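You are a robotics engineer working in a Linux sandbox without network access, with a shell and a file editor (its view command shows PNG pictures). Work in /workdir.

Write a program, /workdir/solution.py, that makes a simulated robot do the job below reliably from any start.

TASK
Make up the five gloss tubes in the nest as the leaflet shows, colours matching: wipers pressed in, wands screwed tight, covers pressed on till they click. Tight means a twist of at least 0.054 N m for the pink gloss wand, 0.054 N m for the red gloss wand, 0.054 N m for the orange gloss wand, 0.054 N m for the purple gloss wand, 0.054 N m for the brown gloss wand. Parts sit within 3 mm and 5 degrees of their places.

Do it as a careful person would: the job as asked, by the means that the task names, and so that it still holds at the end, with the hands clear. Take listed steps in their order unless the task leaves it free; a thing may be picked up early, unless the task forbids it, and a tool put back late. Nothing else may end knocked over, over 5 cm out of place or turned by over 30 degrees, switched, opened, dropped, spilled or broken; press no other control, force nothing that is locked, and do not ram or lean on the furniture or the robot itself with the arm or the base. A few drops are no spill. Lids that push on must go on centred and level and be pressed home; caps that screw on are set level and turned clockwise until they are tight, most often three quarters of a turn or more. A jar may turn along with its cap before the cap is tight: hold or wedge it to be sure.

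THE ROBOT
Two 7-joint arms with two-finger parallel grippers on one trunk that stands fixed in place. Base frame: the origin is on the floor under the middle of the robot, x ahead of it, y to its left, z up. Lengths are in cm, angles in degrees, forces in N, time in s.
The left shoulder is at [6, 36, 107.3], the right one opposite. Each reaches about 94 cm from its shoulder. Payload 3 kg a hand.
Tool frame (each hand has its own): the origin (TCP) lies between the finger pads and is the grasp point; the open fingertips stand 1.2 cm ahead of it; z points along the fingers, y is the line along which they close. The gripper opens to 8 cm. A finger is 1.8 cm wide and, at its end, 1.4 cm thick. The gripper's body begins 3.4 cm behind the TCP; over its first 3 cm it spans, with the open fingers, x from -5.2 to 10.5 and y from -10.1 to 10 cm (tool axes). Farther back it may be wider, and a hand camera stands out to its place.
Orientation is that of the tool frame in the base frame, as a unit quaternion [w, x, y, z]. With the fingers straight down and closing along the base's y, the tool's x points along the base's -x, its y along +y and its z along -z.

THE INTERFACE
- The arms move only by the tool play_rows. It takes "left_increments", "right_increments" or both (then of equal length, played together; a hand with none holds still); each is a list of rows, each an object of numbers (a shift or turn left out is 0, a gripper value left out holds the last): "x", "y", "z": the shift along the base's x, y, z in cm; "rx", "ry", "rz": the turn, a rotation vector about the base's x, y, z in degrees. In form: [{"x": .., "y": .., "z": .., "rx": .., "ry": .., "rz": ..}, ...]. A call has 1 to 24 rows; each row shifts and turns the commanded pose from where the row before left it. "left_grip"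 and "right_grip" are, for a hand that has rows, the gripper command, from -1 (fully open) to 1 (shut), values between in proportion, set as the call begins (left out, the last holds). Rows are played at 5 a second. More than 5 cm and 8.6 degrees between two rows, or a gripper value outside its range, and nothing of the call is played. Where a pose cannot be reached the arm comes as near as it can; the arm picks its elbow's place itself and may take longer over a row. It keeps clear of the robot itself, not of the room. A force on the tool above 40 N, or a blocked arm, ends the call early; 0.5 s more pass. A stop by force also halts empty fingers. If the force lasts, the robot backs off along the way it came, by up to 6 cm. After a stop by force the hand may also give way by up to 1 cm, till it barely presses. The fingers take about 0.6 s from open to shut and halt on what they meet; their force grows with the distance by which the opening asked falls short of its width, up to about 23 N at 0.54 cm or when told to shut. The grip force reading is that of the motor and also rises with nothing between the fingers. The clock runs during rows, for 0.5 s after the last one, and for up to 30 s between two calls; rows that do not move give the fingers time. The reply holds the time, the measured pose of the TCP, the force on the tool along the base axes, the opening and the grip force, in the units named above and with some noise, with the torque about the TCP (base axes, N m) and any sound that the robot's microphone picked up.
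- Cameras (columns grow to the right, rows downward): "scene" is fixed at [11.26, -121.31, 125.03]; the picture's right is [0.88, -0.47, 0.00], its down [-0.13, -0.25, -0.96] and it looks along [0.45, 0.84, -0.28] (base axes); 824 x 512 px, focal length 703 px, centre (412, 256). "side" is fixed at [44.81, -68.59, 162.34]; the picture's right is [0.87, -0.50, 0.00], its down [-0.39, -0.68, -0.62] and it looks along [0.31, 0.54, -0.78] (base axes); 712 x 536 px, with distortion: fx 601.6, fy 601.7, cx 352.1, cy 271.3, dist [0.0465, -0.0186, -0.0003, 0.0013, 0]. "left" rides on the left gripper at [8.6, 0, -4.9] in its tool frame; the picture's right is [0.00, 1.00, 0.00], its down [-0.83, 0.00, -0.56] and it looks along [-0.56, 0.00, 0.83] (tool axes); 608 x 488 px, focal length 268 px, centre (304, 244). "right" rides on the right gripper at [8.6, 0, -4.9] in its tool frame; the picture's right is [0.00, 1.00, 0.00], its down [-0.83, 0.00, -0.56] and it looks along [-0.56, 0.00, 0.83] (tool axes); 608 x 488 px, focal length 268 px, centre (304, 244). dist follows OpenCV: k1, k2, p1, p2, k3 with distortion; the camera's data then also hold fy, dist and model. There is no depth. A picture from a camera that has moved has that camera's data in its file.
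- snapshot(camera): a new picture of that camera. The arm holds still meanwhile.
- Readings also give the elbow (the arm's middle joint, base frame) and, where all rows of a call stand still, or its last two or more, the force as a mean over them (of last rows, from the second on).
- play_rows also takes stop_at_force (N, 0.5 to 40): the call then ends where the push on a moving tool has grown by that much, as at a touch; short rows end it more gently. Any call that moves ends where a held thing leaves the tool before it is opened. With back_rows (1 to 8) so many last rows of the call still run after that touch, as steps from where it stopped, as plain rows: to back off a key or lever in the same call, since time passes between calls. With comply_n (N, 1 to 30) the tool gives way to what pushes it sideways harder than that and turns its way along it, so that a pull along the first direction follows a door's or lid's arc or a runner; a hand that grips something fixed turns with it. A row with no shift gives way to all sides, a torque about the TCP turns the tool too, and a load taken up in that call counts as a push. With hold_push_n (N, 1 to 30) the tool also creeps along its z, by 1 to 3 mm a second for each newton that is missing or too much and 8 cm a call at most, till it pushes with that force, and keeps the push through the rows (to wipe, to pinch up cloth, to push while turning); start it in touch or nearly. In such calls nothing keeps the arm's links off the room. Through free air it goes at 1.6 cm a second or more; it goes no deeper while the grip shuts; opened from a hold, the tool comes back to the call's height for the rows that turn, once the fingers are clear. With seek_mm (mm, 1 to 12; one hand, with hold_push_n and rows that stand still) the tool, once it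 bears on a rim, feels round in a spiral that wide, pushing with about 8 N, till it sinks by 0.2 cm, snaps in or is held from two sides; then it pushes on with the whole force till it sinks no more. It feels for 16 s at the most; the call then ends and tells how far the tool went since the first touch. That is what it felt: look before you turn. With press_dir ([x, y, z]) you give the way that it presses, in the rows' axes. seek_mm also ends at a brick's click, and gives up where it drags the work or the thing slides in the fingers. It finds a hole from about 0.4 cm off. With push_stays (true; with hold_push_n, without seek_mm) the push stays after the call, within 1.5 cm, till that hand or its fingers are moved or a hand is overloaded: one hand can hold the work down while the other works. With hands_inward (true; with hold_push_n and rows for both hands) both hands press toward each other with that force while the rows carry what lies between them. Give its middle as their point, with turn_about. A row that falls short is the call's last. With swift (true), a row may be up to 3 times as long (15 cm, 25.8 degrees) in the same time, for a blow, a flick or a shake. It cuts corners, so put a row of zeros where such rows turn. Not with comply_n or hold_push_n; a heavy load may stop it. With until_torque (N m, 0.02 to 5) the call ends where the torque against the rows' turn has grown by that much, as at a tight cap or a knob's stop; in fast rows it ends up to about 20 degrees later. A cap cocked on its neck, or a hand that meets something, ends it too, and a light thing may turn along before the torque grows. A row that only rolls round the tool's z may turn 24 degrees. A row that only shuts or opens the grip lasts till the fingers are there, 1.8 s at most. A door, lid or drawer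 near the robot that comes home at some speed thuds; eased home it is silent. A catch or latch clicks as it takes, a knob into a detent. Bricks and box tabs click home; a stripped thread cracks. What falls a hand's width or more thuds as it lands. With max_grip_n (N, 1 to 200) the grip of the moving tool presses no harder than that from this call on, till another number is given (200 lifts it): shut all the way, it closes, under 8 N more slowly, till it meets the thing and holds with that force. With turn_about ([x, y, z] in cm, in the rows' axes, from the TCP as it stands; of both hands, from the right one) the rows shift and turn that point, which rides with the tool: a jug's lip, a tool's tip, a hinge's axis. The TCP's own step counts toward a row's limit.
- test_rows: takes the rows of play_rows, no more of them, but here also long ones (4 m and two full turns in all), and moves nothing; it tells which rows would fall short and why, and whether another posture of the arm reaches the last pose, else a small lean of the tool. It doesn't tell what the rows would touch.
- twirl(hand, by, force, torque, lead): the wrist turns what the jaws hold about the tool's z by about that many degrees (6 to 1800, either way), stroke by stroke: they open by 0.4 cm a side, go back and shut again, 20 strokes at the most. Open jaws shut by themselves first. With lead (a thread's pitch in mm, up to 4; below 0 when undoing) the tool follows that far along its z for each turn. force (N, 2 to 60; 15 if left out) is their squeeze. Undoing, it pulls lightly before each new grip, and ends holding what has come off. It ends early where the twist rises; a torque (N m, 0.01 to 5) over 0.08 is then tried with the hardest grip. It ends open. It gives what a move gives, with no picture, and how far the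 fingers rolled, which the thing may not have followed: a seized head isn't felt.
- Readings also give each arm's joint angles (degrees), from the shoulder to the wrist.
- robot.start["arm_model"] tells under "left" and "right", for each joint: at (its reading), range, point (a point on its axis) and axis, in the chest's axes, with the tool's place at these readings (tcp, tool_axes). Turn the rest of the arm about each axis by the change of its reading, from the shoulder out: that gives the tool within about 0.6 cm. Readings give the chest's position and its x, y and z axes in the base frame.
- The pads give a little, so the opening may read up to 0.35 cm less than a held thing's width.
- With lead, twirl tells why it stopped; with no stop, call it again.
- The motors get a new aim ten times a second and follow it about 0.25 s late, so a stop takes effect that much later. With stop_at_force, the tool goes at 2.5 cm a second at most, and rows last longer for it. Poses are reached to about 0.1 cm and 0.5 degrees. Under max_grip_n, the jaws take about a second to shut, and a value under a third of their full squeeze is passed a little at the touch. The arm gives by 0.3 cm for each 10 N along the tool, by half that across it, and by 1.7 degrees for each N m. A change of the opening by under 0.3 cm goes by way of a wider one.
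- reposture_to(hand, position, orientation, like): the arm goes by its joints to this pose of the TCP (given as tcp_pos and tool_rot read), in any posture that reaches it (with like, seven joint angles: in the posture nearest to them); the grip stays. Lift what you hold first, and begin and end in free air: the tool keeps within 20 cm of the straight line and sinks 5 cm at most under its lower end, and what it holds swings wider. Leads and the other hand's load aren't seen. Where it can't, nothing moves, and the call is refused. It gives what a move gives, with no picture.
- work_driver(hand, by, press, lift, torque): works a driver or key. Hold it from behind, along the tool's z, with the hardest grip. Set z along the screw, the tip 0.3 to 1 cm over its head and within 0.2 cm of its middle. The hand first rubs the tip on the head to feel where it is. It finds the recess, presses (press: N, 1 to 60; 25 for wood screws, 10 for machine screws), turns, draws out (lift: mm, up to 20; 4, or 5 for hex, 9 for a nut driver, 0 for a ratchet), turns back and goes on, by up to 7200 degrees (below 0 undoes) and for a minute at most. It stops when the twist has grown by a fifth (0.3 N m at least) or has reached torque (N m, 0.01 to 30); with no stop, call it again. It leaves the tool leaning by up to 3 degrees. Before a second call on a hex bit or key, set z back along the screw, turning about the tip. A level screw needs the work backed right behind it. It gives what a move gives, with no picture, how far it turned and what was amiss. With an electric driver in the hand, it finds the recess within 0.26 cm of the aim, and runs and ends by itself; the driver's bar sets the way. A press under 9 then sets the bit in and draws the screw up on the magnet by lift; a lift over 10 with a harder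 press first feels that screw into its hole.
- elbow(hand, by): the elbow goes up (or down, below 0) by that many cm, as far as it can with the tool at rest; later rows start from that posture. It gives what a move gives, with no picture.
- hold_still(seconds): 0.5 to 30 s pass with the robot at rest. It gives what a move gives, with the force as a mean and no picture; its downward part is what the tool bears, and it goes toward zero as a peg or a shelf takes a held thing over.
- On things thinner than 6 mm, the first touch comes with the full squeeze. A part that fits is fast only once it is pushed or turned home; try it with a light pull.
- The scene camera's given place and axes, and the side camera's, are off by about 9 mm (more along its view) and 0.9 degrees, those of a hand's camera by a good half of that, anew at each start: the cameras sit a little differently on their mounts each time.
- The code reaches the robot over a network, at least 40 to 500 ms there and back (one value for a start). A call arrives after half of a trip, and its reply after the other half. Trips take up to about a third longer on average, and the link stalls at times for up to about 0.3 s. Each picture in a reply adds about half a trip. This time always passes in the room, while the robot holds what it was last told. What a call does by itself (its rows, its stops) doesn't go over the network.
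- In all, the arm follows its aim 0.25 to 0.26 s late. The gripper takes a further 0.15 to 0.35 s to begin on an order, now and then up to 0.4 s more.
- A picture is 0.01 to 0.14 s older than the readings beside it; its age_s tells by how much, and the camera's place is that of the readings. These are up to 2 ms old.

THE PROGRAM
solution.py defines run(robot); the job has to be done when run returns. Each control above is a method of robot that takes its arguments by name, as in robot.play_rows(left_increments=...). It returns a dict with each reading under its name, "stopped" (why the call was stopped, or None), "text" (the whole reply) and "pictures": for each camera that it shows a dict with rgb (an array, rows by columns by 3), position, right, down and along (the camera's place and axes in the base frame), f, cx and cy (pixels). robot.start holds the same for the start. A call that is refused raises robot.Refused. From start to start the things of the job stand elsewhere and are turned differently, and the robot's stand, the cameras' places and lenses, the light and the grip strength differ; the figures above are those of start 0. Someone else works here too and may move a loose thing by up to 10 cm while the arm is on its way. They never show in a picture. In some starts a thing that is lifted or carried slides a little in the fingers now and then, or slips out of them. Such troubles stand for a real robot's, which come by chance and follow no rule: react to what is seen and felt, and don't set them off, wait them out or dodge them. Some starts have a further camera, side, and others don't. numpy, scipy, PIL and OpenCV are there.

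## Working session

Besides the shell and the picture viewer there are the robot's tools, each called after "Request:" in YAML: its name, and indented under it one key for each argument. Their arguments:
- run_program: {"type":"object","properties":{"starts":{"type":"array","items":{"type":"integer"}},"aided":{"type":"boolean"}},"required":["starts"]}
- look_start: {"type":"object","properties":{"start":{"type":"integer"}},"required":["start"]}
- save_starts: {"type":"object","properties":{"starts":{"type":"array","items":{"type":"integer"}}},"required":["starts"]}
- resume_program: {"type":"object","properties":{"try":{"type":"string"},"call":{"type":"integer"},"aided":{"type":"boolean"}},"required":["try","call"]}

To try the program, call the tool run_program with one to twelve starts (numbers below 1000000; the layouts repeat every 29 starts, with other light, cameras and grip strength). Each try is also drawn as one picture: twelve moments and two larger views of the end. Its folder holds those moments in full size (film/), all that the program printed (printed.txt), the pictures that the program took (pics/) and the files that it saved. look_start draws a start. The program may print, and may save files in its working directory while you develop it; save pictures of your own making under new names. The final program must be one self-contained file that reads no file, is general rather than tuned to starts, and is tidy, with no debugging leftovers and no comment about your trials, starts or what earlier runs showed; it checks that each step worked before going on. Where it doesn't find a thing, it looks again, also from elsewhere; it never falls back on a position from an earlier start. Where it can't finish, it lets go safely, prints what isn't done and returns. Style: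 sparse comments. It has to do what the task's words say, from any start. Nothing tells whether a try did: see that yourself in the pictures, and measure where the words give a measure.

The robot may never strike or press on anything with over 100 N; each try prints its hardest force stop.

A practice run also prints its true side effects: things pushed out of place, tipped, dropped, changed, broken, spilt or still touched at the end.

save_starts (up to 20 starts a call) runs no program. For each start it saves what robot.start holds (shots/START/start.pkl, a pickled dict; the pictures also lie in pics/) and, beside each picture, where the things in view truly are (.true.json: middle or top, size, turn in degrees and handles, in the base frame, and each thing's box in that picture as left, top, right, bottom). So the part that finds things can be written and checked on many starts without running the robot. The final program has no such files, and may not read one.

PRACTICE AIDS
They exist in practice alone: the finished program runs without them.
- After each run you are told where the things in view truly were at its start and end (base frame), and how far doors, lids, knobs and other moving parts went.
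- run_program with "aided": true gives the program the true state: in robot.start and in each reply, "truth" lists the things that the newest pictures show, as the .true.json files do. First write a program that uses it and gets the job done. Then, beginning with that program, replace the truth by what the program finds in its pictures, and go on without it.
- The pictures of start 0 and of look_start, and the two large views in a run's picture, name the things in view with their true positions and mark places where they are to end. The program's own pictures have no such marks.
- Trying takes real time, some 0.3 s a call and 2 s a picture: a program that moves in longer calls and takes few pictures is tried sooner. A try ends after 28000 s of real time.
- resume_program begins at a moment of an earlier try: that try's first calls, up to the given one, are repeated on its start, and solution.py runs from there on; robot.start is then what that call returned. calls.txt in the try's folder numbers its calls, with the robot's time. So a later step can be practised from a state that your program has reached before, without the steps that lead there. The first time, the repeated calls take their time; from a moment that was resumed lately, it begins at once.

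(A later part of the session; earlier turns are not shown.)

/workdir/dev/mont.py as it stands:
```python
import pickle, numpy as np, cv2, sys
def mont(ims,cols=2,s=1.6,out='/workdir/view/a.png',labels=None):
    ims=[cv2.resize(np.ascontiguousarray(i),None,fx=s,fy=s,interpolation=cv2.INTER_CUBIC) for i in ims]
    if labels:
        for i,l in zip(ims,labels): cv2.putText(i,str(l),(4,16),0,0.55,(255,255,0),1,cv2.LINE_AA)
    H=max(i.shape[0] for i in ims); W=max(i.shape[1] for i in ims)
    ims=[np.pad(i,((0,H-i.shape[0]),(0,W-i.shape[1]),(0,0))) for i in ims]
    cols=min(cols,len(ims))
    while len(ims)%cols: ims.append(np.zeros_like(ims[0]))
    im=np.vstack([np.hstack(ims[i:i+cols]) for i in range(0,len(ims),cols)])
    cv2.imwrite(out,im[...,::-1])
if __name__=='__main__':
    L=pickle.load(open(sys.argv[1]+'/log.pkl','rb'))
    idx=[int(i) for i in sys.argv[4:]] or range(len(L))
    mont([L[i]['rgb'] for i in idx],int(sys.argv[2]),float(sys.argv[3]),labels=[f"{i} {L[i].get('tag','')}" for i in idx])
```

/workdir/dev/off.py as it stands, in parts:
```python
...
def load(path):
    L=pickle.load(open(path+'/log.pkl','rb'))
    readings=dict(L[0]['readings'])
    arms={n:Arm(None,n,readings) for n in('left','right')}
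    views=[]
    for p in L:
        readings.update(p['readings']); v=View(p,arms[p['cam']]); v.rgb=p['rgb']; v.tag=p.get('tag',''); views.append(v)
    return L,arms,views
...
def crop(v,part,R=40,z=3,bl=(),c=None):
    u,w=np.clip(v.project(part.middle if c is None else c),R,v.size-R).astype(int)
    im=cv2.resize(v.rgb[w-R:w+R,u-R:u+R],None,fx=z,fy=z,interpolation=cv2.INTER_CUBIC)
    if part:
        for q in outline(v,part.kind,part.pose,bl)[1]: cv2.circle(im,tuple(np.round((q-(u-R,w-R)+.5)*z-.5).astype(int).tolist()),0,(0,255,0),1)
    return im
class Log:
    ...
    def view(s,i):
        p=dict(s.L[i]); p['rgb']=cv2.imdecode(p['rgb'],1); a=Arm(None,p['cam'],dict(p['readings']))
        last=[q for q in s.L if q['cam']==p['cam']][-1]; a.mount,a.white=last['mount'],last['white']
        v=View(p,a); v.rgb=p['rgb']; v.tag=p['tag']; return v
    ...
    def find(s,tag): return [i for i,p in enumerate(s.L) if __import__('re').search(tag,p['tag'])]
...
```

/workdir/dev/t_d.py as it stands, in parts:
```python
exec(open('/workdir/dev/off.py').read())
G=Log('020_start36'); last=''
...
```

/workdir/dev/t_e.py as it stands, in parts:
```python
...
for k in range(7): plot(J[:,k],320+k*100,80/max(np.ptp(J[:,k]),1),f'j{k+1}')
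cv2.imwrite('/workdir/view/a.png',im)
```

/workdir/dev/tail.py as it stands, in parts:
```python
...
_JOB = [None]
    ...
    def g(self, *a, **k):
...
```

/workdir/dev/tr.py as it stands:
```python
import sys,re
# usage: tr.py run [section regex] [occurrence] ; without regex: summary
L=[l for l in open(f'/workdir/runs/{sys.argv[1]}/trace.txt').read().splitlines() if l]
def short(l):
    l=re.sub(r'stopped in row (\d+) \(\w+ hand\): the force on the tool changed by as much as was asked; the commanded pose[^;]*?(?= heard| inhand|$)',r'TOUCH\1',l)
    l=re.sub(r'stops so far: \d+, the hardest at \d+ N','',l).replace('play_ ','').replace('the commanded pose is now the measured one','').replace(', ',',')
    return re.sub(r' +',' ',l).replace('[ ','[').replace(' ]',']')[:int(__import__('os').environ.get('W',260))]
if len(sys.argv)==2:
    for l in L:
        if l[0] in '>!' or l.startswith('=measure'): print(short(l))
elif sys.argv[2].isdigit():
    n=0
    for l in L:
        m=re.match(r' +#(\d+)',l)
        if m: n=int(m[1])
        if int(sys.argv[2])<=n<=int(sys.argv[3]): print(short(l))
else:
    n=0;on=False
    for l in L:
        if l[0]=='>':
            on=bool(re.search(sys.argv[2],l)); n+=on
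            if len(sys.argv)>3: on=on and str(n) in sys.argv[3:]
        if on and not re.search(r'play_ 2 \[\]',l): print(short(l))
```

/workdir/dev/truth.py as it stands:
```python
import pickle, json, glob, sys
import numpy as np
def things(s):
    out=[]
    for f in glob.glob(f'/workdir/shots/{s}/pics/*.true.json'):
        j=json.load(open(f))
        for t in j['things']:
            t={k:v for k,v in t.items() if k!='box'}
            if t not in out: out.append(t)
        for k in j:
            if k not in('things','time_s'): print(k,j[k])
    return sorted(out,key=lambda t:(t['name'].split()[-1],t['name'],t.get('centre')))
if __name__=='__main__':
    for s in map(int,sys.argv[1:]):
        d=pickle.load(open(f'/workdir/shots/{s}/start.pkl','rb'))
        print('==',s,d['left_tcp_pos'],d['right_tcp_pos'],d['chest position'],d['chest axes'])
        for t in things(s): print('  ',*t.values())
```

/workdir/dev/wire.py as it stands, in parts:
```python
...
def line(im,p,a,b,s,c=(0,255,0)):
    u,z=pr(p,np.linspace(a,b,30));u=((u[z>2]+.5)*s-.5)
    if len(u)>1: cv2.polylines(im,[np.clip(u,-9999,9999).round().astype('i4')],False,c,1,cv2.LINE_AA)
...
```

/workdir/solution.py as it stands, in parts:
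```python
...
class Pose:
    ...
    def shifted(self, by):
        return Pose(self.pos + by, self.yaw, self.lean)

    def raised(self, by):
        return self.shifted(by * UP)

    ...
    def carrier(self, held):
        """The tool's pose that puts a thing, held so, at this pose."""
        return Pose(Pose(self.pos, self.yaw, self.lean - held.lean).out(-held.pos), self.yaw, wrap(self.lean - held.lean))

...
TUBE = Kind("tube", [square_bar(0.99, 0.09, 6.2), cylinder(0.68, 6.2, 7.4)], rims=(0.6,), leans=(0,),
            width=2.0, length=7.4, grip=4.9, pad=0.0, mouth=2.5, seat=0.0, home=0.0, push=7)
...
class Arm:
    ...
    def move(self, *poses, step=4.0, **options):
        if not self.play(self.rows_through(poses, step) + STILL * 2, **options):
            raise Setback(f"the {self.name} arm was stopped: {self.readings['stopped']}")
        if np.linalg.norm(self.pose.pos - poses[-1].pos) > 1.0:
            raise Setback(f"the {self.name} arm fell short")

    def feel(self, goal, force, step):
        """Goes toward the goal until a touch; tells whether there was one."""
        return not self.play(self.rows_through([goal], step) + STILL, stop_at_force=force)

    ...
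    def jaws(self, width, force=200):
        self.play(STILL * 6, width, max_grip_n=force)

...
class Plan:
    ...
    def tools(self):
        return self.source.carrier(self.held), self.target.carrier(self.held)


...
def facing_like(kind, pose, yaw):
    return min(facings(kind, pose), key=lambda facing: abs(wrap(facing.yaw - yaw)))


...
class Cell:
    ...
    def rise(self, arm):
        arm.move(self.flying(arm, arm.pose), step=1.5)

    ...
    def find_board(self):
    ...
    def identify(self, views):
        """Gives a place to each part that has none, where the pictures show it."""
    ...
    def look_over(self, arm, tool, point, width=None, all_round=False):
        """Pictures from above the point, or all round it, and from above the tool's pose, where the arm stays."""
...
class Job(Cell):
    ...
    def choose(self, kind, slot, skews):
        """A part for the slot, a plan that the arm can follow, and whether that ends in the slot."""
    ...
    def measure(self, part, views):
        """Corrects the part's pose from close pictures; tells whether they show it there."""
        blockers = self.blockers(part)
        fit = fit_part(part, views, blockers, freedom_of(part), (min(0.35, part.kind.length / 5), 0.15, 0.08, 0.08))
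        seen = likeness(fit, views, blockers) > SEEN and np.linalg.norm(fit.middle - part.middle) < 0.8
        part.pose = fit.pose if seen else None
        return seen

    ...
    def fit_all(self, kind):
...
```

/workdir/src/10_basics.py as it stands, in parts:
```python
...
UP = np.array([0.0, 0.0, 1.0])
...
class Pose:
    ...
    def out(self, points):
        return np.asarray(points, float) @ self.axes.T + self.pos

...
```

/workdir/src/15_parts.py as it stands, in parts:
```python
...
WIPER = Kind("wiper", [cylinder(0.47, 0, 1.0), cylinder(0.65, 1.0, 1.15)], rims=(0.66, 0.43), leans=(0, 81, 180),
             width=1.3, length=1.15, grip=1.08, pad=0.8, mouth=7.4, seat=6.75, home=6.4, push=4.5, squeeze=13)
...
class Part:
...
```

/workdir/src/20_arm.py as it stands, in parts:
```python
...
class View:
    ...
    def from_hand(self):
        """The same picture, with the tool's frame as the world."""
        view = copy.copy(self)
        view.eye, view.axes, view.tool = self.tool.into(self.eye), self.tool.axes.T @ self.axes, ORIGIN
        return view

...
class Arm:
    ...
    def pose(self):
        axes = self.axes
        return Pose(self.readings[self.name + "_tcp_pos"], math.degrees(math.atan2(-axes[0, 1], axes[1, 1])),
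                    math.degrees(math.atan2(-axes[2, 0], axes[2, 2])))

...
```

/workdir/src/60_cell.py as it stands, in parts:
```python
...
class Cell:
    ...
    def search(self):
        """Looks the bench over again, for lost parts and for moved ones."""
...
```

Request:
run_program:
  starts: [36,63,72]
  aided: true

```text
start 36: the program ran to its end; ended at 585 s after 369 calls; force stops 0; side effects: none; picture: runs/021_start36/film.png
truly, at the start (base frame, cm): pink gloss tube middle [35.6, -14.1, 79.6], turned 47.0 degrees; red gloss tube middle [48.0, 9.5, 79.6], turned 62.0 degrees; orange gloss tube middle [35.4, 6.9, 79.6], turned -109.0 degrees; purple gloss tube middle [65.8, -14.7, 79.6], turned 54.0 degrees; brown gloss tube middle [42.8, 23.2, 78.7], turned 62.0 degrees; wiper middle [40.5, 13.5, 77.7], turned 90.0 degrees; pink gloss wand middle [55.5, -37.5, 80.2], turned 90.0 degrees; pink cover middle [66.1, -49.9, 77.6], turned -13.0 degrees; wiper middle [45.5, 13.5, 77.7], turned 90.0 degrees; red gloss wand middle [40.5, -37.5, 80.2], turned 90.0 degrees; red cover middle [48.0, -55.0, 76.7], turned 25.0 degrees; wiper middle [50.5, 13.5, 77.7], turned 90.0 degrees; orange gloss wand middle [60.5, -37.5, 80.2], turned 90.0 degrees; orange cover middle [41.0, -31.0, 77.6], turned 43.0 degrees; wiper middle [55.5, 13.5, 77.7], turned 90.0 degrees; purple gloss wand middle [45.5, -37.5, 80.2], turned 90.0 degrees
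truly, at the end (base frame, cm): pink gloss tube middle [52.5, -6.0, 80.4], turned 90.0 degrees; red gloss tube middle [52.5, -11.0, 80.4], turned 90.0 degrees; orange gloss tube middle [52.5, -16.0, 80.4], turned -90.0 degrees; purple gloss tube middle [52.5, -21.0, 80.4], turned -180.0 degrees; brown gloss tube middle [52.6, -26.0, 80.4], turned 90.0 degrees; wiper middle [40.5, 13.5, 77.7], turned 90.0 degrees; pink gloss wand middle [55.5, -37.5, 80.2], turned 90.0 degrees; pink cover middle [66.1, -49.9, 77.6], turned -13.0 degrees; wiper middle [45.5, 13.5, 77.7], turned 90.0 degrees; red gloss wand middle [40.5, -37.5, 80.2], turned 90.0 degrees; red cover middle [48.0, -55.0, 76.7], turned 25.0 degrees; wiper middle [43.5, -16.2, 76.5], turned 75.0 degrees; orange gloss wand middle [60.5, -37.5, 80.2], turned 90.0 degrees; orange cover middle [41.0, -31.0, 77.6], turned 43.0 degrees; wiper middle [39.6, -11.9, 76.5], turned 75.0 degrees; purple gloss wand middle [45.5, -37.5, 80.2], turned 90.0 degrees
it is no longer where it was
it is no longer where it was
fast 11111 cpu 68

start 63: the program ran to its end; ended at 532 s after 355 calls; force stops 0; side effects: none; picture: runs/021_start63/film.png
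truly, at the start (base frame, cm): pink gloss tube middle [45.8, -14.0, 79.6], turned -109.0 degrees; red gloss tube middle [33.0, -4.3, 78.7], turned -86.0 degrees; orange gloss tube middle [35.0, -27.8, 79.6], turned 32.0 degrees; purple gloss tube middle [36.1, -18.9, 79.6], turned 31.0 degrees; brown gloss tube middle [40.7, 8.7, 79.6], turned -94.0 degrees; wiper middle [40.5, 13.5, 77.7], turned 90.0 degrees; pink gloss wand middle [55.5, -37.5, 80.2], turned 90.0 degrees; pink cover middle [44.8, -27.1, 77.6], turned -160.0 degrees; wiper middle [45.5, 13.5, 77.7], turned 90.0 degrees; red gloss wand middle [40.5, -37.5, 80.2], turned 90.0 degrees; red cover middle [60.4, -23.2, 77.6], turned -171.0 degrees; wiper middle [50.5, 13.5, 77.7], turned 90.0 degrees; orange gloss wand middle [60.5, -37.5, 80.2], turned 90.0 degrees; orange cover middle [56.9, -50.6, 77.6], turned -152.0 degrees; wiper middle [55.5, 13.5, 77.7], turned 90.0 degrees; purple gloss wand middle [45.5, -37.5, 80.2], turned 90.0 degrees
truly, at the end (base frame, cm): pink gloss tube middle [52.5, -6.0, 80.4], turned -180.0 degrees; red gloss tube middle [52.5, -11.0, 80.4], turned -90.0 degrees; orange gloss tube middle [52.5, -16.0, 80.4], turned 0.0 degrees; purple gloss tube middle [52.5, -21.0, 80.4], turned 90.0 degrees; brown gloss tube middle [52.5, -26.0, 80.4], turned -90.0 degrees; wiper middle [40.5, 13.5, 77.7], turned 90.0 degrees; pink gloss wand middle [55.5, -37.5, 80.2], turned 90.0 degrees; pink cover middle [44.8, -27.1, 77.6], turned -159.0 degrees; wiper middle [45.5, 13.5, 77.7], turned 90.0 degrees; red gloss wand middle [40.5, -37.5, 80.2], turned 90.0 degrees; red cover middle [60.4, -23.2, 77.6], turned -171.0 degrees; wiper middle [43.8, -12.1, 76.5], turned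 75.0 degrees; orange gloss wand middle [60.5, -37.5, 80.2], turned 90.0 degrees; orange cover middle [56.9, -50.6, 77.6], turned -152.0 degrees; wiper middle [39.5, -16.0, 76.5], turned 75.0 degrees; purple gloss wand middle [45.5, -37.5, 80.2], turned 90.0 degrees
it is no longer where it was
it is no longer where it was
fast 11111 cpu 73

start 72: the program ran to its end; ended at 654 s after 379 calls; force stops 0; side effects: none; picture: runs/021_start72/film.png
truly, at the start (base frame, cm): pink gloss tube middle [75.8, -8.0, 79.6], turned -21.0 degrees; red gloss tube middle [57.8, 4.4, 79.6], turned -21.0 degrees; orange gloss tube middle [53.6, 41.2, 76.0], turned -25.0 degrees; purple gloss tube middle [50.2, -5.2, 79.6], turned 128.0 degrees; brown gloss tube middle [52.0, 9.7, 79.6], turned 106.0 degrees; wiper middle [55.5, 28.5, 77.7], turned 90.0 degrees; pink gloss wand middle [70.5, -22.5, 80.2], turned 90.0 degrees; pink cover middle [46.6, -11.3, 76.7], turned 50.0 degrees; wiper middle [60.5, 28.5, 77.7], turned 90.0 degrees; red gloss wand middle [55.5, -22.5, 80.2], turned 90.0 degrees; red cover middle [51.4, -41.7, 76.7], turned -51.0 degrees; wiper middle [65.5, 28.5, 77.7], turned 90.0 degrees; orange gloss wand middle [75.5, -22.5, 80.2], turned 90.0 degrees; orange cover middle [80.9, -29.0, 77.6], turned 102.0 degrees; wiper middle [70.5, 28.5, 77.7], turned 90.0 degrees; purple gloss wand middle [60.5, -22.5, 80.2], turned 90.0 degrees
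truly, at the end (base frame, cm): pink gloss tube middle [67.5, 9.0, 80.4], turned -90.0 degrees; red gloss tube middle [67.5, 4.0, 80.4], turned -90.0 degrees; orange gloss tube middle [67.5, -1.0, 80.4], turned -89.0 degrees; purple gloss tube middle [67.5, -6.0, 80.4], turned -180.0 degrees; brown gloss tube middle [67.5, -10.9, 80.4], turned 90.0 degrees; wiper middle [54.6, -0.9, 76.5], turned 105.0 degrees; pink gloss wand middle [70.5, -22.5, 80.2], turned 90.0 degrees; pink cover middle [46.6, -11.3, 76.7], turned 50.0 degrees; wiper middle [58.6, -5.0, 76.5], turned 106.0 degrees; red gloss wand middle [55.5, -22.5, 80.2], turned 90.0 degrees; red cover middle [51.4, -41.7, 76.7], turned -51.0 degrees; wiper middle [59.8, -4.2, 76.5], turned 164.0 degrees; orange gloss wand middle [75.5, -22.5, 80.2], turned 90.0 degrees; orange cover middle [80.9, -29.0, 77.6], turned 102.0 degrees; wiper middle [70.5, 28.5, 77.7], turned 90.0 degrees; purple gloss wand middle [60.5, -22.5, 80.2], turned 90.0 degrees
it is no longer where it was
it is no longer where it was
fast 11111 cpu 63
```

```bash
cd /workdir && cat > dev/t_miss.py <<'E'
exec(open('/workdir/dev/off.py').read())
exec(sys.argv[1] if len(sys.argv)>1 else '')
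ims=[]
for s in (36,63,72):
    G=Log(f'021_start{s}'); line=''
    for i in G.find('^miss'):
        v=G.view(i); p=G.L[i]; held=Pose(p['held'][1],0,p['held'][2])
        t=min([t for t in p['readings']['truth'] if t['name']=='wiper'],key=lambda t:np.linalg.norm(v.tool.pos-t['centre'])); ok=np.linalg.norm(v.tool.pos-t['centre'])<2
        part=Part(WIPER,'white',held); fit=replace(part,pose=F(part,held,[v])) if 'F' in globals() else part
        line+=f" {t['tilt'] if ok else '?'}/{fit.pose.lean+v.tool.lean:.0f}"+f"({(fit.pose.out(1.08*UP)-held.out(1.08*UP))[2]:.2f})"*('F' in globals())
        ims.append(crop(v.from_hand(),fit if 'F' in globals() else None,32,3,c=part.middle))
        if 'pressed' in p['tag']: print(s,p['tag'],v.opening,line); line=''
ims+=[ims[0]*0]*7
cv2.imwrite('view/a.png',np.vstack([np.hstack(ims[i:i+7]) for i in range(0,min(42,len(ims)-7),7)])[...,::-1])
E
python dev/t_miss.py
```

```text
36 miss 13 pressed 1.26  0/-0 0/-0 0/-0 4/0 4/-0 4/0 4/-0
63 miss 13 pressed 1.24  1/-0 1/-0 1/-0 1/0 1/0 1/0 1/-0
72 miss 13 pressed 1.23  9/-0 9/-0 9/-0 9/-0 9/-0 9/0 9/-0
```

View /workdir/view/a.png

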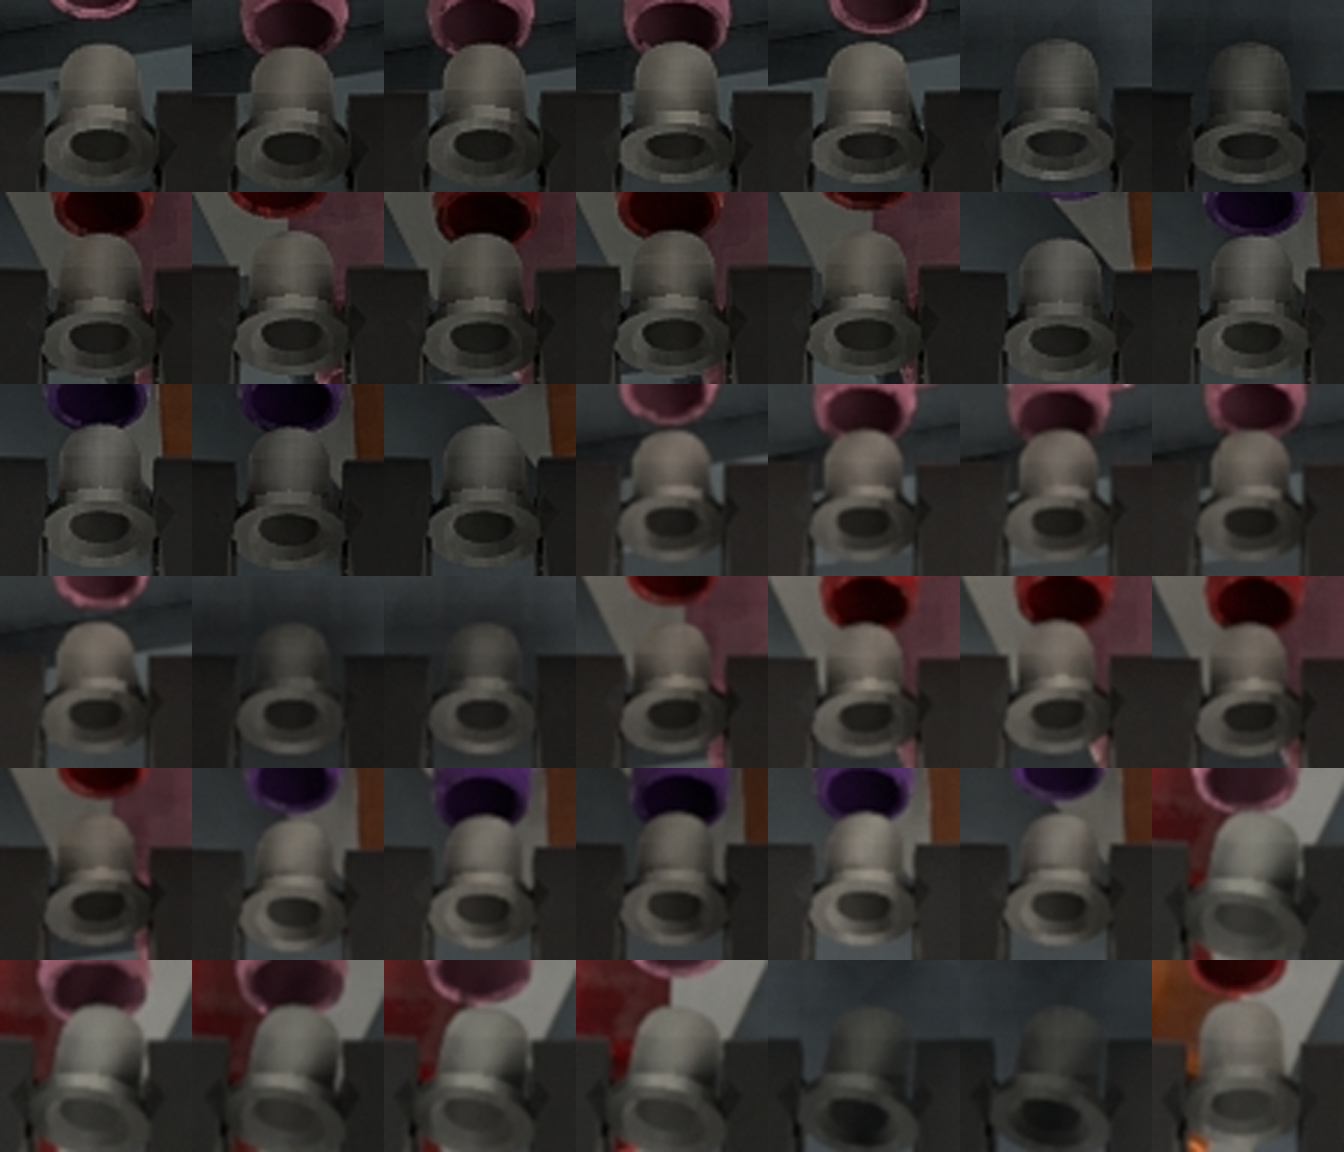

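```bash
cd /workdir && cat > dev/t_f.py <<'E'
import sys,re,glob,numpy as np
np.set_printoptions(precision=2,suppress=True,linewidth=200)
for d in sorted(glob.glob('/workdir/runs/021*')):
    for sec in re.split(r'\n(?=>)',open(d+'/trace.txt').read()):
        if sec.startswith('>pick white'): print(d[-2:],re.findall(r'play_ 6 \[(13|200)\].* o([\d.]+)',sec),' '.join(('T' if 'stopped' in l else '')+l.split()[-1] for l in sec.splitlines() if 'inhand' in l))
R=[]
for d in sorted(glob.glob('/workdir/runs/01[579]*')+glob.glob('/workdir/runs/02*')):
    S=re.split(r'\n(?=>)',open(d+'/trace.txt').read())
    for sec,nx in zip(S,S[1:]+['']):
        if sec.startswith('>pick white'):
            m=re.search(r'=measure .* at \[(.*?)\] \S+ 0.0 moved',sec); g=re.findall(r'play_ \d+ \[5\] \[(.*?)\] (\S+) (\S+)',sec); t=re.search(r'inhand.*tilt (\d+)',sec)
            if m and g and t and float(m[1].split()[2])>76.9:
                e=(np.array(g[-1][0].split(),float)-np.array(m[1].split(),float))[:2]; a=np.radians(float(g[-1][1]))
                tl=[int(x) for x in re.findall(r'inhand.*tilt (\d+)',nx)] if nx.startswith('>insert') else [0]
                R.append((abs(-e[0]*np.sin(a)+e[1]*np.cos(a)),int(t[1]),'7, 1.0' in sec,1+len(re.findall(r'stopped in row.*\n.*play_ \d+ \[\] ',nx))*nx.startswith('>insert'),max(tl or [0])))
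R=np.array(R)
for soft in (0,1):
    for a,b in ((0,.05),(.05,.1),(.1,.14),(.14,.18),(.18,1)):
        s=R[(R[:,2]==soft)&(R[:,0]>=a)&(R[:,0]<b)]
        if len(s): print(soft,a,len(s),'tilt',np.percentile(s[:,1],[50,90,100]),'misses',[(int(x[1]),int(x[3]),int(x[4])) for x in s if x[3]>1])
E
python dev/t_f.py
```

```text
36 [('13', '1.26')] 0 0 0 0 0 T0 0 0 T4 4 4 4 4 T4 4 T4
36 [('200', '1.22')] 0 0 0 0 0 T0 0 0 T0 0 0 0
36 [] 
36 [('200', '1.19')] 
36 [] 
63 [('13', '1.24')] 1 1 1 1 1 T1 1 1 T1 1 1 1 1 T0 1 T0
63 [('200', '1.24')] 4 4 4 4 4 4 4 4 T4 4 4 4
63 [] 
63 [('200', '1.23')] 
63 [] 
72 [('13', '1.24')] 9 9 9 9 9 T9 9 9 9 9 9 9 9 T9 9 T9
72 [('200', '1.19')] 5 5 2 2 2 T2 2 2 2 2 2 2
72 [] 
72 [('200', '1.21')] 5 5 5 5 5 T5 6 5 T5 5 5 5
72 [] 
0 0 45 tilt [1. 1. 7.] misses [(0, 3, 1), (0, 2, 0), (0, 2, 0), (1, 9, 1), (2, 2, 2), (0, 2, 1), (0, 2, 3), (0, 2, 1), (1, 2, 1)]
0 0.05 26 tilt [1. 6. 9.] misses [(0, 3, 0), (0, 3, 3), (2, 3, 4), (3, 2, 4), (1, 2, 1)]
0 0.1 7 tilt [4.  6.4 7. ] misses []
0 0.14 2 tilt [6. 6. 6.] misses []
0 0.18 1 tilt [1. 1. 1.] misses [(1, 2, 1)]
1 0 30 tilt [0.5 1.  9. ] misses []
1 0.05 16 tilt [0.5 4.  5. ] misses [(0, 2, 0)]
1 0.1 1 tilt [1. 1. 1.] misses []
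1 0.14 1 tilt [1. 1. 1.] misses [(1, 4, 66)]
1 0.18 1 tilt [5. 5. 5.] misses []
```

```bash
cd /workdir && W=140 python dev/tr.py 020_start37 | grep -n -A12 "FORCED ('drop','wiper',0" | cut -c1-150; W=150 python dev/tr.py 020_start37 '(pick|insert|press) white wiper' 17 18 19| grep -v pic | tail -32;  W=150 python dev/tr.py 020_start37 'pick red cover' 2 | grep -v pic | tail -8
```

```text
49:!FORCED ('drop','wiper',0)
50->insert white wiper 0 left skew 0 cost 0.2 from [70.5 13.53 78.94] 270 0 to [62.49 -5.96 85.29] 285 0
51-!insert white wiper 0: dropped on purpose
52->search 
53->survey 
54->identify 
55->pick white wiper right skew 0 cost 0.4 from [53.29 5.35 79.36] 90 0 to [62.48 -20.96 85.29] 60 0
56-=measure white wiper True agree 0.90 at [53.29 5.31 77.49] 0.0 0.0 moved [0. -0.04 0.01] 0.0 
57->insert white wiper 3 right skew 0 cost 0.4 from [53.29 5.35 79.36] 90 0 to [62.48 -20.96 85.29] 60 0
58->press white wiper 8 
59->pick white wiper left skew 0 cost 0.4 from [69.05 10.92 77.75] 270 0 to [62.49 -5.96 85.29] 285 0
60-=measure white wiper True agree 0.95 at [69.04 10.89 75.88] 0.0 0.0 moved [-0.02 -0.02 0.01] 0.0 
61->insert white wiper 0 left skew 0 cost 0.4 from [69.05 10.92 77.75] 270 0 to [62.49 -5.96 85.29] 285 0
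 #499 t747.1 l 20 [0.44999999999999996] [69.12 3.97 86.67] -89.8 -0.0 F[-0.3,-0.1,-0.3] T-0.03 o2.21 
 #502 t749.2 l 6 [0.44999999999999996] [69.15 10.89 86.58] -89.8 -0.0 F[0.5,-0.6,0.1] T-0.03 o2.21 
=measure white wiper True agree 0.95 at [69.04 10.89 75.88] 0.0 0.0 moved [-0.02 -0.02 0.01] 0.0 
 #504 t750.5 l 3 [] [69.15 10.88 86.58] -89.8 -0.0 F[0.3,-0.2,-0.3] T0.02 o2.21 
 #505 t754.6 l 18 [5] [69.06 10.91 78.34] -89.8 -0.0 F[0.5,-0.1,0.1] T0.0 o2.21 
 #506 t756.0 l 4 [5] [69.05 10.96 77.79] -89.8 -0.0 F[-0.5,-1.0,0.4] T0.02 o2.21 
 #507 t759.4 l 6 [7,1.0] [69.03 10.96 77.78] -89.8 -0.0 F[-1.0,0.7,-0.3] T0.0 o1.14 
 #508 t761.1 l 6 [13] [69.03 10.96 77.78] -89.8 -0.0 F[-0.1,0.1,0.2] T0.04 o1.12 
 #509 t762.7 l 5 [] [68.94 10.97 78.92] -89.8 -0.0 F[-0.7,0.7,0.0] T0.02 o1.12 
 #510 t764.8 l 8 [] [69. 10.95 87.27] -89.8 -0.0 F[0.7,-0.3,-0.4] T-0.01 o1.12 
>insert white wiper 0 left skew 0 cost 0.4 from [69.05 10.92 77.75] 270 0 to [62.49 -5.96 85.29] 285 0
 #512 t767.2 l 9 [] [62.55 -5.86 87.31] -75.3 0.0 F[-0.1,-0.7,-0.2] T0.0 o1.12 
 #513 t768.4 l 3 [4.5] [62.46 -5.94 86.75] -75.3 0.0 F[0.0,0.1,0.5] T-0.01 o1.12 
 #514 t769.8 l 4 [4.5] [62.56 -5.94 86.17] -75.3 0.0 F[-0.2,-0.3,0.3] T0.02 o1.12 
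 #515 t772.1 l 9 [4.5] [62.47 -5.88 85.48] -74.8 -0.2 F[-0.1,-0.9,0.0] T-0.02 o1.12 
 #516 t773.7 l 6 [4.5] [62.53 -5.97 85.34] -74.9 -0.0 F[-0.5,0.3,0.8] T-0.01 o1.12 TOUCH5
 #517 t775.7 l 6 [200,0.44999999999999996] [62.64 -5.85 85.4] -74.8 -0.1 F[4.4,0.8,0.4] T-0.01 o2.14 
 #518 t777.1 l 4 [] [62.6 -5.88 87.] -74.8 -0.0 F[0.3,-0.2,-0.2] T-0.01 o2.22 
>press white wiper 8 
 #520 t779.3 l 5 [1.0] [62.51 -5.9 87.02] -74.8 -0.0 F[-0.2,0.2,-0.2] T-0.02 o1.04 
 #521 t781.1 l 6 [200,1.0] [62.51 -5.9 87.02] -74.8 -0.0 F[-0.2,-0.1,0.2] T-0.02 o1.04 
 #522 t785.6 l 23 [8] [62.51 -5.88 85.33] -74.8 -0.0 F[-0.5,-0.5,0.8] T0.04 o1.04 TOUCH20
 #523 t787.0 l 4 [] [62.48 -5.87 86.9] -74.8 -0.0 F[-0.6,0.1,0.2] T-0.02 o1.04 
=press -0.15
=measure red cover True agree 0.94 at [66.76 -49.38 77.07] 499.0 91.2 moved [-0.05 0.01 0.08] -0.3 err [-0.03 0.03 0.03]
 #1090 t1772.8 r 3 [] [65.55 -48.24 88.85] -41.2 9.9 F[-0.9,0.4,-0.8] T-0.01 o3.02 
 #1091 t1778.0 r 23 [5] [65.57 -48.25 78.29] -41.2 9.9 F[-0.8,-0.8,-0.3] T0.01 o3.02 
 #1092 t1779.5 r 5 [5] [65.52 -48.32 77.62] -41.2 9.9 F[0.0,0.5,-0.2] T-0.03 o3.02 
 #1093 t1782.3 r 6 [7,1.0] [65.52 -48.31 77.62] -41.2 9.9 F[-0.5,-0.2,0.5] T0.03 o2.1 
 #1094 t1784.1 r 6 [200] [65.52 -48.31 77.62] -41.2 9.9 F[1.0,0.2,-0.3] T0.02 o2.06 
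 #1095 t1785.6 r 5 [] [65.51 -48.36 78.85] -41.2 9.9 F[-0.1,-0.4,0.0] T-0.03 o2.06 inhand [0.01 0.04 0.04] tilt 91
 #1096 t1788.4 r 11 [] [65.46 -48.49 91.03] -41.2 9.9 F[0.1,0.4,-0.5] T0.02 o2.06 inhand [-0.05 0.03 0.05] tilt 91
```

```bash
cd /workdir && cat > dev/t_g.py <<'E'
import sys,re,glob,numpy as np,cv2
np.set_printoptions(precision=2,suppress=True,linewidth=200)
R=[]
for d in sorted(glob.glob('/workdir/runs/01[3-9]*')+glob.glob('/workdir/runs/02*')):
    try: S=re.split(r'\n(?=>)',open(d+'/trace.txt').read())
    except: continue
    for sec in S:
        if sec.startswith('>pick white'):
            m=re.search(r'=measure .* at \[(.*?)\] \S+ 0.0 moved',sec); g=re.search(r'play_ 6 \[(\d+), 1.0\] \[(.*?)\] (\S+) (\S+) .* o([\d.]+)',sec)
            if m and g:
                e=(np.array(m[1].split(),float)+(0,0,1.075)-np.array(g[2].split(),float)); a=np.radians(float(g[3])); l=np.radians(float(g[4]))
                x=e[0]*np.cos(a)+e[1]*np.sin(a); o=re.findall(r' o([\d.]+)',sec[g.end():])
                R.append((x*np.cos(l)-e[2]*np.sin(l),-e[0]*np.sin(a)+e[1]*np.cos(a),x*np.sin(l)+e[2]*np.cos(l),float(g[1]),float(g[5]),float(o[min(2,len(o)-1)]) if o else 0,float(g[4])))
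                if R[-1][5]<1.16: print(d[14:],np.array(R[-1]),m[1])
R=np.array(R); print(len(R))
im=np.full((500,1500,3),255,np.uint8)
for k,(c,sc) in enumerate(((0,500),(0,800),(-.8,1000))):
    for y in (1,1.1,1.2,1.3): cv2.line(im,(0,int(450-(y-.9)*1000)),(1500,int(450-(y-.9)*1000)),(200,200,200))
    for t in (-.2,-.1,0,.1,.2): cv2.putText(im,f'{c+t:.1f}',(int(240+500*k+t*sc),490),0,.4,(0,0,0))
    for r in R: cv2.circle(im,(int(250+500*k+(r[k]-c)*sc),int(450-(r[4]-.9)*1000+np.random.uniform(-3,3))),3,(0,0,255) if r[3]>10 else (255,0,0),1)
cv2.imwrite('/workdir/view/a.png',im)
E
python dev/t_g.py
```

```text
017_start58 [ -0.02  -0.04  -0.77 200.     1.15   1.15   0.1 ] 75.45 18.53 77.04
018_start3 [ -0.    -0.11  -0.86 200.     1.16   1.15  -0.1 ] 50.51 23.56 77.02
018_start3 [ -0.1   -0.01  -0.88 200.     1.13   1.13   0.  ] 55.52 23.55 77.02
018_start3 [  0.05   0.04  -0.67 200.     1.12   1.13  -0.1 ] 65.51 23.56 77.02
018_start4 [  0.    -0.11  -0.86 200.     1.15   1.15  -0.2 ] 55.58 23.43 77.09
018_start7 [  0.14   0.    -0.75 200.     1.15   1.14  -0.  ] 40.5  13.5  77.13
018_start7 [ -0.18   0.05  -0.84 200.     1.16   1.15   0.1 ] 55.49 13.53 77.13
019_start31 [ 0.42 -0.03 -0.93  7.    1.16  1.15  0.1 ] 71.86 16.42 75.86
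020_start37 [ 0.07  0.01 -0.83  7.    1.14  1.12 -0.  ] 69.04 10.89 75.88
201
```

View /workdir/view/a.png

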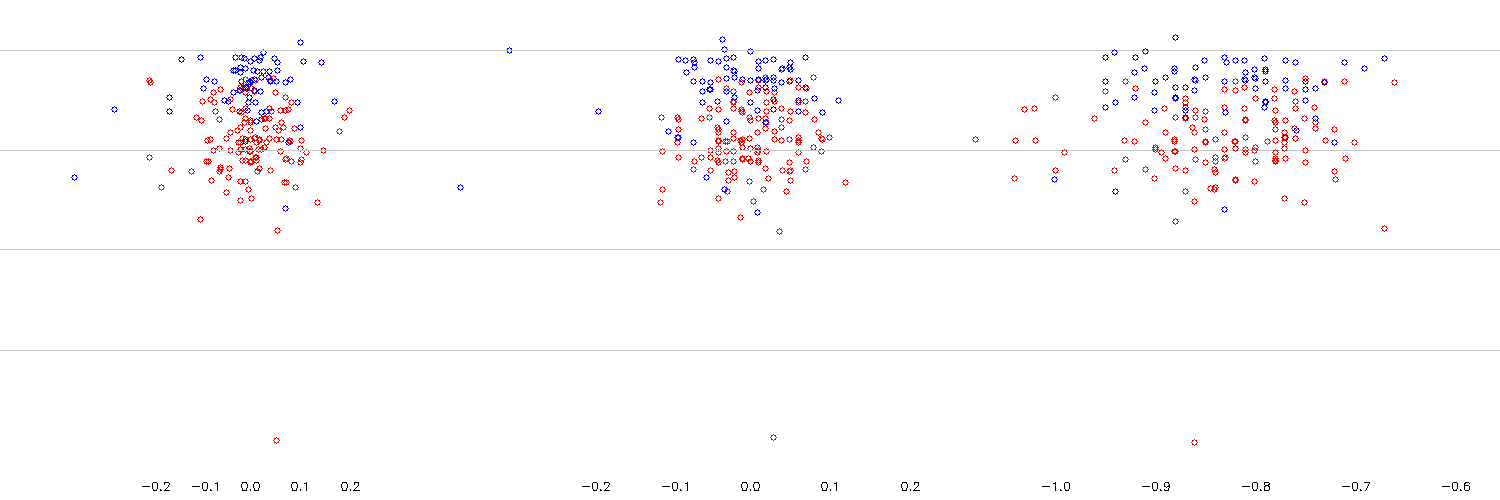

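```bash
cd /workdir && cat > dev/grip_tail.py <<'E'
def _run(robot):
    j = Job(robot); _JOB[0] = j
    j.identify(j.find_board()); j.fit_all(TUBE)
    ways = {'A': [(0, 7), (None, 200)], 'B': [(1.2, 200), (0, 200)], 'C': [(0, 2), (None, 200)], 'D': [(1.55, 200), (0, 3), (None, 200)],
            'E': [(1.2, 200), (0, 7), (None, 14), (None, 200)], 'F': [(0, 4), (None, 10), (None, 16), (None, 22)]}
    out = {k: [] for k in ways}
    for slot in range(3):
        part, plan, _ = j.choose(WIPER, slot, (0,)); a = plan.arm
        j.measure(part, j.look_over(a, plan.tools[0], part.middle, plan.opening))
        tool = facing_like(WIPER, part.pose, plan.source.yaw).carrier(plan.held); part.slot = 9
        a.feel(tool.raised(.6), 5, .5)
        for n in range(4):
            for k, way in ways.items():
                a.move(tool.shifted((.1, .1, .3)), tool); o = []; t = a.readings['time']
                for w, f in way: a.jaws(w, f); o.append(a.opening)
                out[k].append(o + [a.readings['time'] - t]); a.jaws(2.2)
        j.rise(a)
    for k, v in out.items(): print(k, 'mean', np.mean(v, 0), 'min', np.min(v, 0)[:-1], 'max', np.max(v, 0)[:-1])
E
cat src/*.py dev/tail.py dev/grip_tail.py > solution.py
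```

```text
(no output)
```

Request:
run_program:
  starts: [3,37]
  aided: true

```text
start 3: the program ran to its end; ended at 1089 s after 601 calls; force stops 0; side effects: none; picture: runs/022_start3/film.png
truly, at the start (base frame, cm): pink gloss tube middle [74.3, 13.9, 79.6], turned -85.0 degrees; red gloss tube middle [54.8, 33.2, 78.7], turned 48.0 degrees; orange gloss tube middle [53.2, -14.0, 79.6], turned 69.0 degrees; purple gloss tube middle [46.1, 5.9, 79.6], turned 31.0 degrees; brown gloss tube middle [67.5, 31.4, 78.7], turned 68.0 degrees; wiper middle [50.5, 23.5, 77.7], turned 90.0 degrees; pink gloss wand middle [65.5, -27.5, 80.2], turned 90.0 degrees; pink cover middle [42.3, -21.5, 76.7], turned 32.0 degrees; wiper middle [55.5, 23.5, 77.7], turned 90.0 degrees; red gloss wand middle [50.5, -27.5, 80.2], turned 90.0 degrees; red cover middle [66.2, -31.9, 77.6], turned -80.0 degrees; wiper middle [60.5, 23.5, 77.7], turned 90.0 degrees; orange gloss wand middle [70.5, -27.5, 80.2], turned 90.0 degrees; orange cover middle [55.7, -40.4, 77.6], turned 94.0 degrees; wiper middle [65.5, 23.5, 77.7], turned 90.0 degrees; purple gloss wand middle [55.5, -27.5, 80.2], turned 90.0 degrees
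truly, at the end (base frame, cm): pink gloss tube middle [62.5, 4.0, 80.4], turned -180.0 degrees; red gloss tube middle [62.5, -1.0, 80.4], turned 0.0 degrees; orange gloss tube middle [62.5, -5.9, 80.4], turned 0.0 degrees; purple gloss tube middle [62.5, -11.0, 80.4], turned 0.0 degrees; brown gloss tube middle [62.5, -15.9, 80.4], turned 0.0 degrees; wiper middle [50.5, 23.5, 77.7], turned 98.0 degrees; pink gloss wand middle [65.5, -27.5, 80.2], turned 90.0 degrees; pink cover middle [42.3, -21.5, 76.7], turned 32.0 degrees; wiper middle [55.5, 23.5, 77.7], turned 90.0 degrees; red gloss wand middle [50.5, -27.5, 80.2], turned 90.0 degrees; red cover middle [66.2, -31.9, 77.6], turned -80.0 degrees; wiper middle [60.5, 23.5, 77.7], turned 90.0 degrees; orange gloss wand middle [70.5, -27.5, 80.2], turned 90.0 degrees; orange cover middle [55.7, -40.4, 77.6], turned 94.0 degrees; wiper middle [65.5, 23.5, 77.7], turned 90.0 degrees; purple gloss wand middle [55.5, -27.5, 80.2], turned 90.0 degrees
A mean [1.26 1.18 4.77] min [1.24 1.16] max [1.27 1.22]
B mean [1.29 1.19 4.23] min [1.28 1.17] max [1.31 1.21]
C mean [1.28 1.2  4.85] min [1.24 1.18] max [1.32 1.23]
D mean [1.59 1.28 1.18 6.44] min [1.51 1.26 1.15] max [1.61 1.31 1.22]
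E mean [1.29 1.28 1.23 1.19 7.53] min [1.26 1.24 1.21 1.15] max [1.32 1.32 1.25 1.23]
F mean [1.28 1.26 1.23 1.21 8.47] min [1.22 1.23 1.21 1.19] max [1.3  1.29 1.26 1.25]
fast 11111 cpu 56

start 37: the program ran to its end; ended at 1067 s after 601 calls; force stops 0; side effects: none; picture: runs/022_start37/film.png
truly, at the start (base frame, cm): pink gloss tube middle [54.5, -1.3, 79.6], turned -60.0 degrees; red gloss tube middle [72.6, -23.5, 79.6], turned 96.0 degrees; orange gloss tube middle [53.0, 17.4, 79.6], turned 168.0 degrees; purple gloss tube middle [50.0, -8.3, 79.6], turned -95.0 degrees; brown gloss tube middle [64.0, 23.1, 78.7], turned -176.0 degrees; wiper middle [50.5, 13.5, 77.7], turned 90.0 degrees; pink gloss wand middle [65.5, -37.5, 80.2], turned 90.0 degrees; pink cover middle [46.9, -26.7, 77.6], turned -45.0 degrees; wiper middle [55.5, 13.5, 77.7], turned 90.0 degrees; red gloss wand middle [50.5, -37.5, 80.2], turned 90.0 degrees; red cover middle [55.1, -55.4, 76.7], turned 1.0 degrees; wiper middle [60.5, 13.5, 77.7], turned 90.0 degrees; orange gloss wand middle [70.5, -37.5, 80.2], turned 90.0 degrees; orange cover middle [41.6, -32.7, 76.7], turned -148.0 degrees; wiper middle [65.5, 13.5, 77.7], turned 90.0 degrees; purple gloss wand middle [55.5, -37.5, 80.2], turned 90.0 degrees
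truly, at the end (base frame, cm): pink gloss tube middle [62.5, -6.0, 80.4], turned -90.0 degrees; red gloss tube middle [62.5, -11.0, 80.4], turned 180.0 degrees; orange gloss tube middle [62.5, -16.0, 80.4], turned 180.0 degrees; purple gloss tube middle [62.5, -21.0, 80.4], turned -90.0 degrees; brown gloss tube middle [62.6, -25.9, 80.4], turned 90.0 degrees; wiper middle [50.5, 13.5, 77.7], turned 87.0 degrees; pink gloss wand middle [65.5, -37.5, 80.2], turned 90.0 degrees; pink cover middle [46.9, -26.7, 77.6], turned -45.0 degrees; wiper middle [55.5, 13.5, 77.7], turned 83.0 degrees; red gloss wand middle [50.5, -37.5, 80.2], turned 90.0 degrees; red cover middle [55.1, -55.4, 76.7], turned 1.0 degrees; wiper middle [60.5, 13.5, 77.7], turned 89.0 degrees; orange gloss wand middle [70.5, -37.5, 80.2], turned 90.0 degrees; orange cover middle [41.6, -32.7, 76.7], turned -148.0 degrees; wiper middle [65.5, 13.5, 77.7], turned 90.0 degrees; purple gloss wand middle [55.5, -37.5, 80.2], turned 90.0 degrees
A mean [1.26 1.2  4.85] min [1.22 1.17] max [1.28 1.22]
B mean [1.29 1.2  4.18] min [1.28 1.17] max [1.31 1.22]
C mean [1.29 1.19 4.78] min [1.26 1.16] max [1.31 1.21]
D mean [1.59 1.26 1.19 6.22] min [1.57 1.22 1.17] max [1.61 1.3  1.23]
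E mean [1.29 1.28 1.24 1.18 7.37] min [1.25 1.24 1.22 1.16] max [1.32 1.3  1.27 1.21]
F mean [1.28 1.26 1.23 1.23 8.28] min [1.26 1.25 1.19 1.19] max [1.3  1.29 1.25 1.27]
fast 11111 cpu 57
```

```bash
cd /workdir && grep -n -B4 -A7 "o0.91" runs/018_start3/trace.txt | head -16 | cut -c1-170; cat > dev/t_h.py <<'E'
exec(open('/workdir/dev/off.py').read())
ims=[]
G=Log('020_start37'); I=[i for i,p in enumerate(G.L) if p['n']>500 and p['cam']=='left']
for i in I[:2]: ims.append(crop(G.view(i),None,25,8,c=np.array([69.04,10.89,76.4])))
for i in I[2:4]: v=G.view(i); ims.append(crop(v,None,80,2.5,c=v.tool.pos))
G=Log('018_start3'); n=[int(l.split()[0][1:]) for l in open('runs/018_start3/trace.txt') if 'o0.91' in l][0]; h=[l.split()[2] for l in open('runs/018_start3/trace.txt') if 'o0.91' in l][0]
I=[i for i,p in enumerate(G.L) if p['n']>n and p['cam'][0]==h]
for i in I[:2]+I[5:7]: v=G.view(i); ims.append(crop(v,None,80,2.5,c=v.tool.pos))
cv2.imwrite('view/a.png',np.vstack([np.hstack(ims[:4]),np.hstack(ims[4:])])[...,::-1])
E
python dev/t_h.py
```

```text
139-=measure white wiper True agree 0.95 at [70.52 23.56 77.02] 0.0 0.0 moved [ 0.02 -0.02  0.01] 0.0 
140-   #138 t209.0 l play_ 3 [] [70.54 23.61 86.39] -30.1 -0.0 F[-0.5, -0.1, -0.1] T0.01 o2.23 
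141-   #139 t212.6 l play_ 15 [5] [70.58 23.73 79.44] -30.1 -0.0 F[-0.1, 0.0, -0.4] T0.04 o2.23 
142-   #140 t214.0 l play_ 4 [5] [70.54 23.66 78.97] -29.5 -0.0 F[0.1, -0.1, 0.0] T0.0 o2.23 
143:   #141 t216.2 l play_ 6 [200, 1.0] [70.46 23.56 78.95] -29.5 -0.0 F[-0.3, -1.6, 0.4] T0.0 o0.91 
144-   #142 t218.3 l play_ 6 [200, 0.44999999999999996] [70.23 23.07 78.96] -30.0 0.0 F[-7.5, -8.9, 1.0] T-0.01 o2.11 
145-!pick white wiper: the fingers did not close on it
146-   #143 t221.2 l play_ 6 [200, 0.25] [70.03 22.72 79.  ] -30.1 0.1 F[-5.9, -4.8, 0.3] T-0.02 o2.95 
147->pick pink wand right cost 1.3 from [ 65.5  -27.44  83.19] 45 0 to [62.51 -5.91 84.81] 75 0
148-   #145 t225.9 l play_ 18 [] [ 38.27  50.59 110.1 ] -19.9 0.0 F[-0.7, 0.6, -0.3] T0.0 o3.03 
149-   #147 t230.0 r play_ 17 [0.32499999999999996] [ 70.51 -22.37  86.26] 45.0 0.0 F[0.6, 0.2, 0.2] T0.01 o2.73 
150-   #148 pic 32
```

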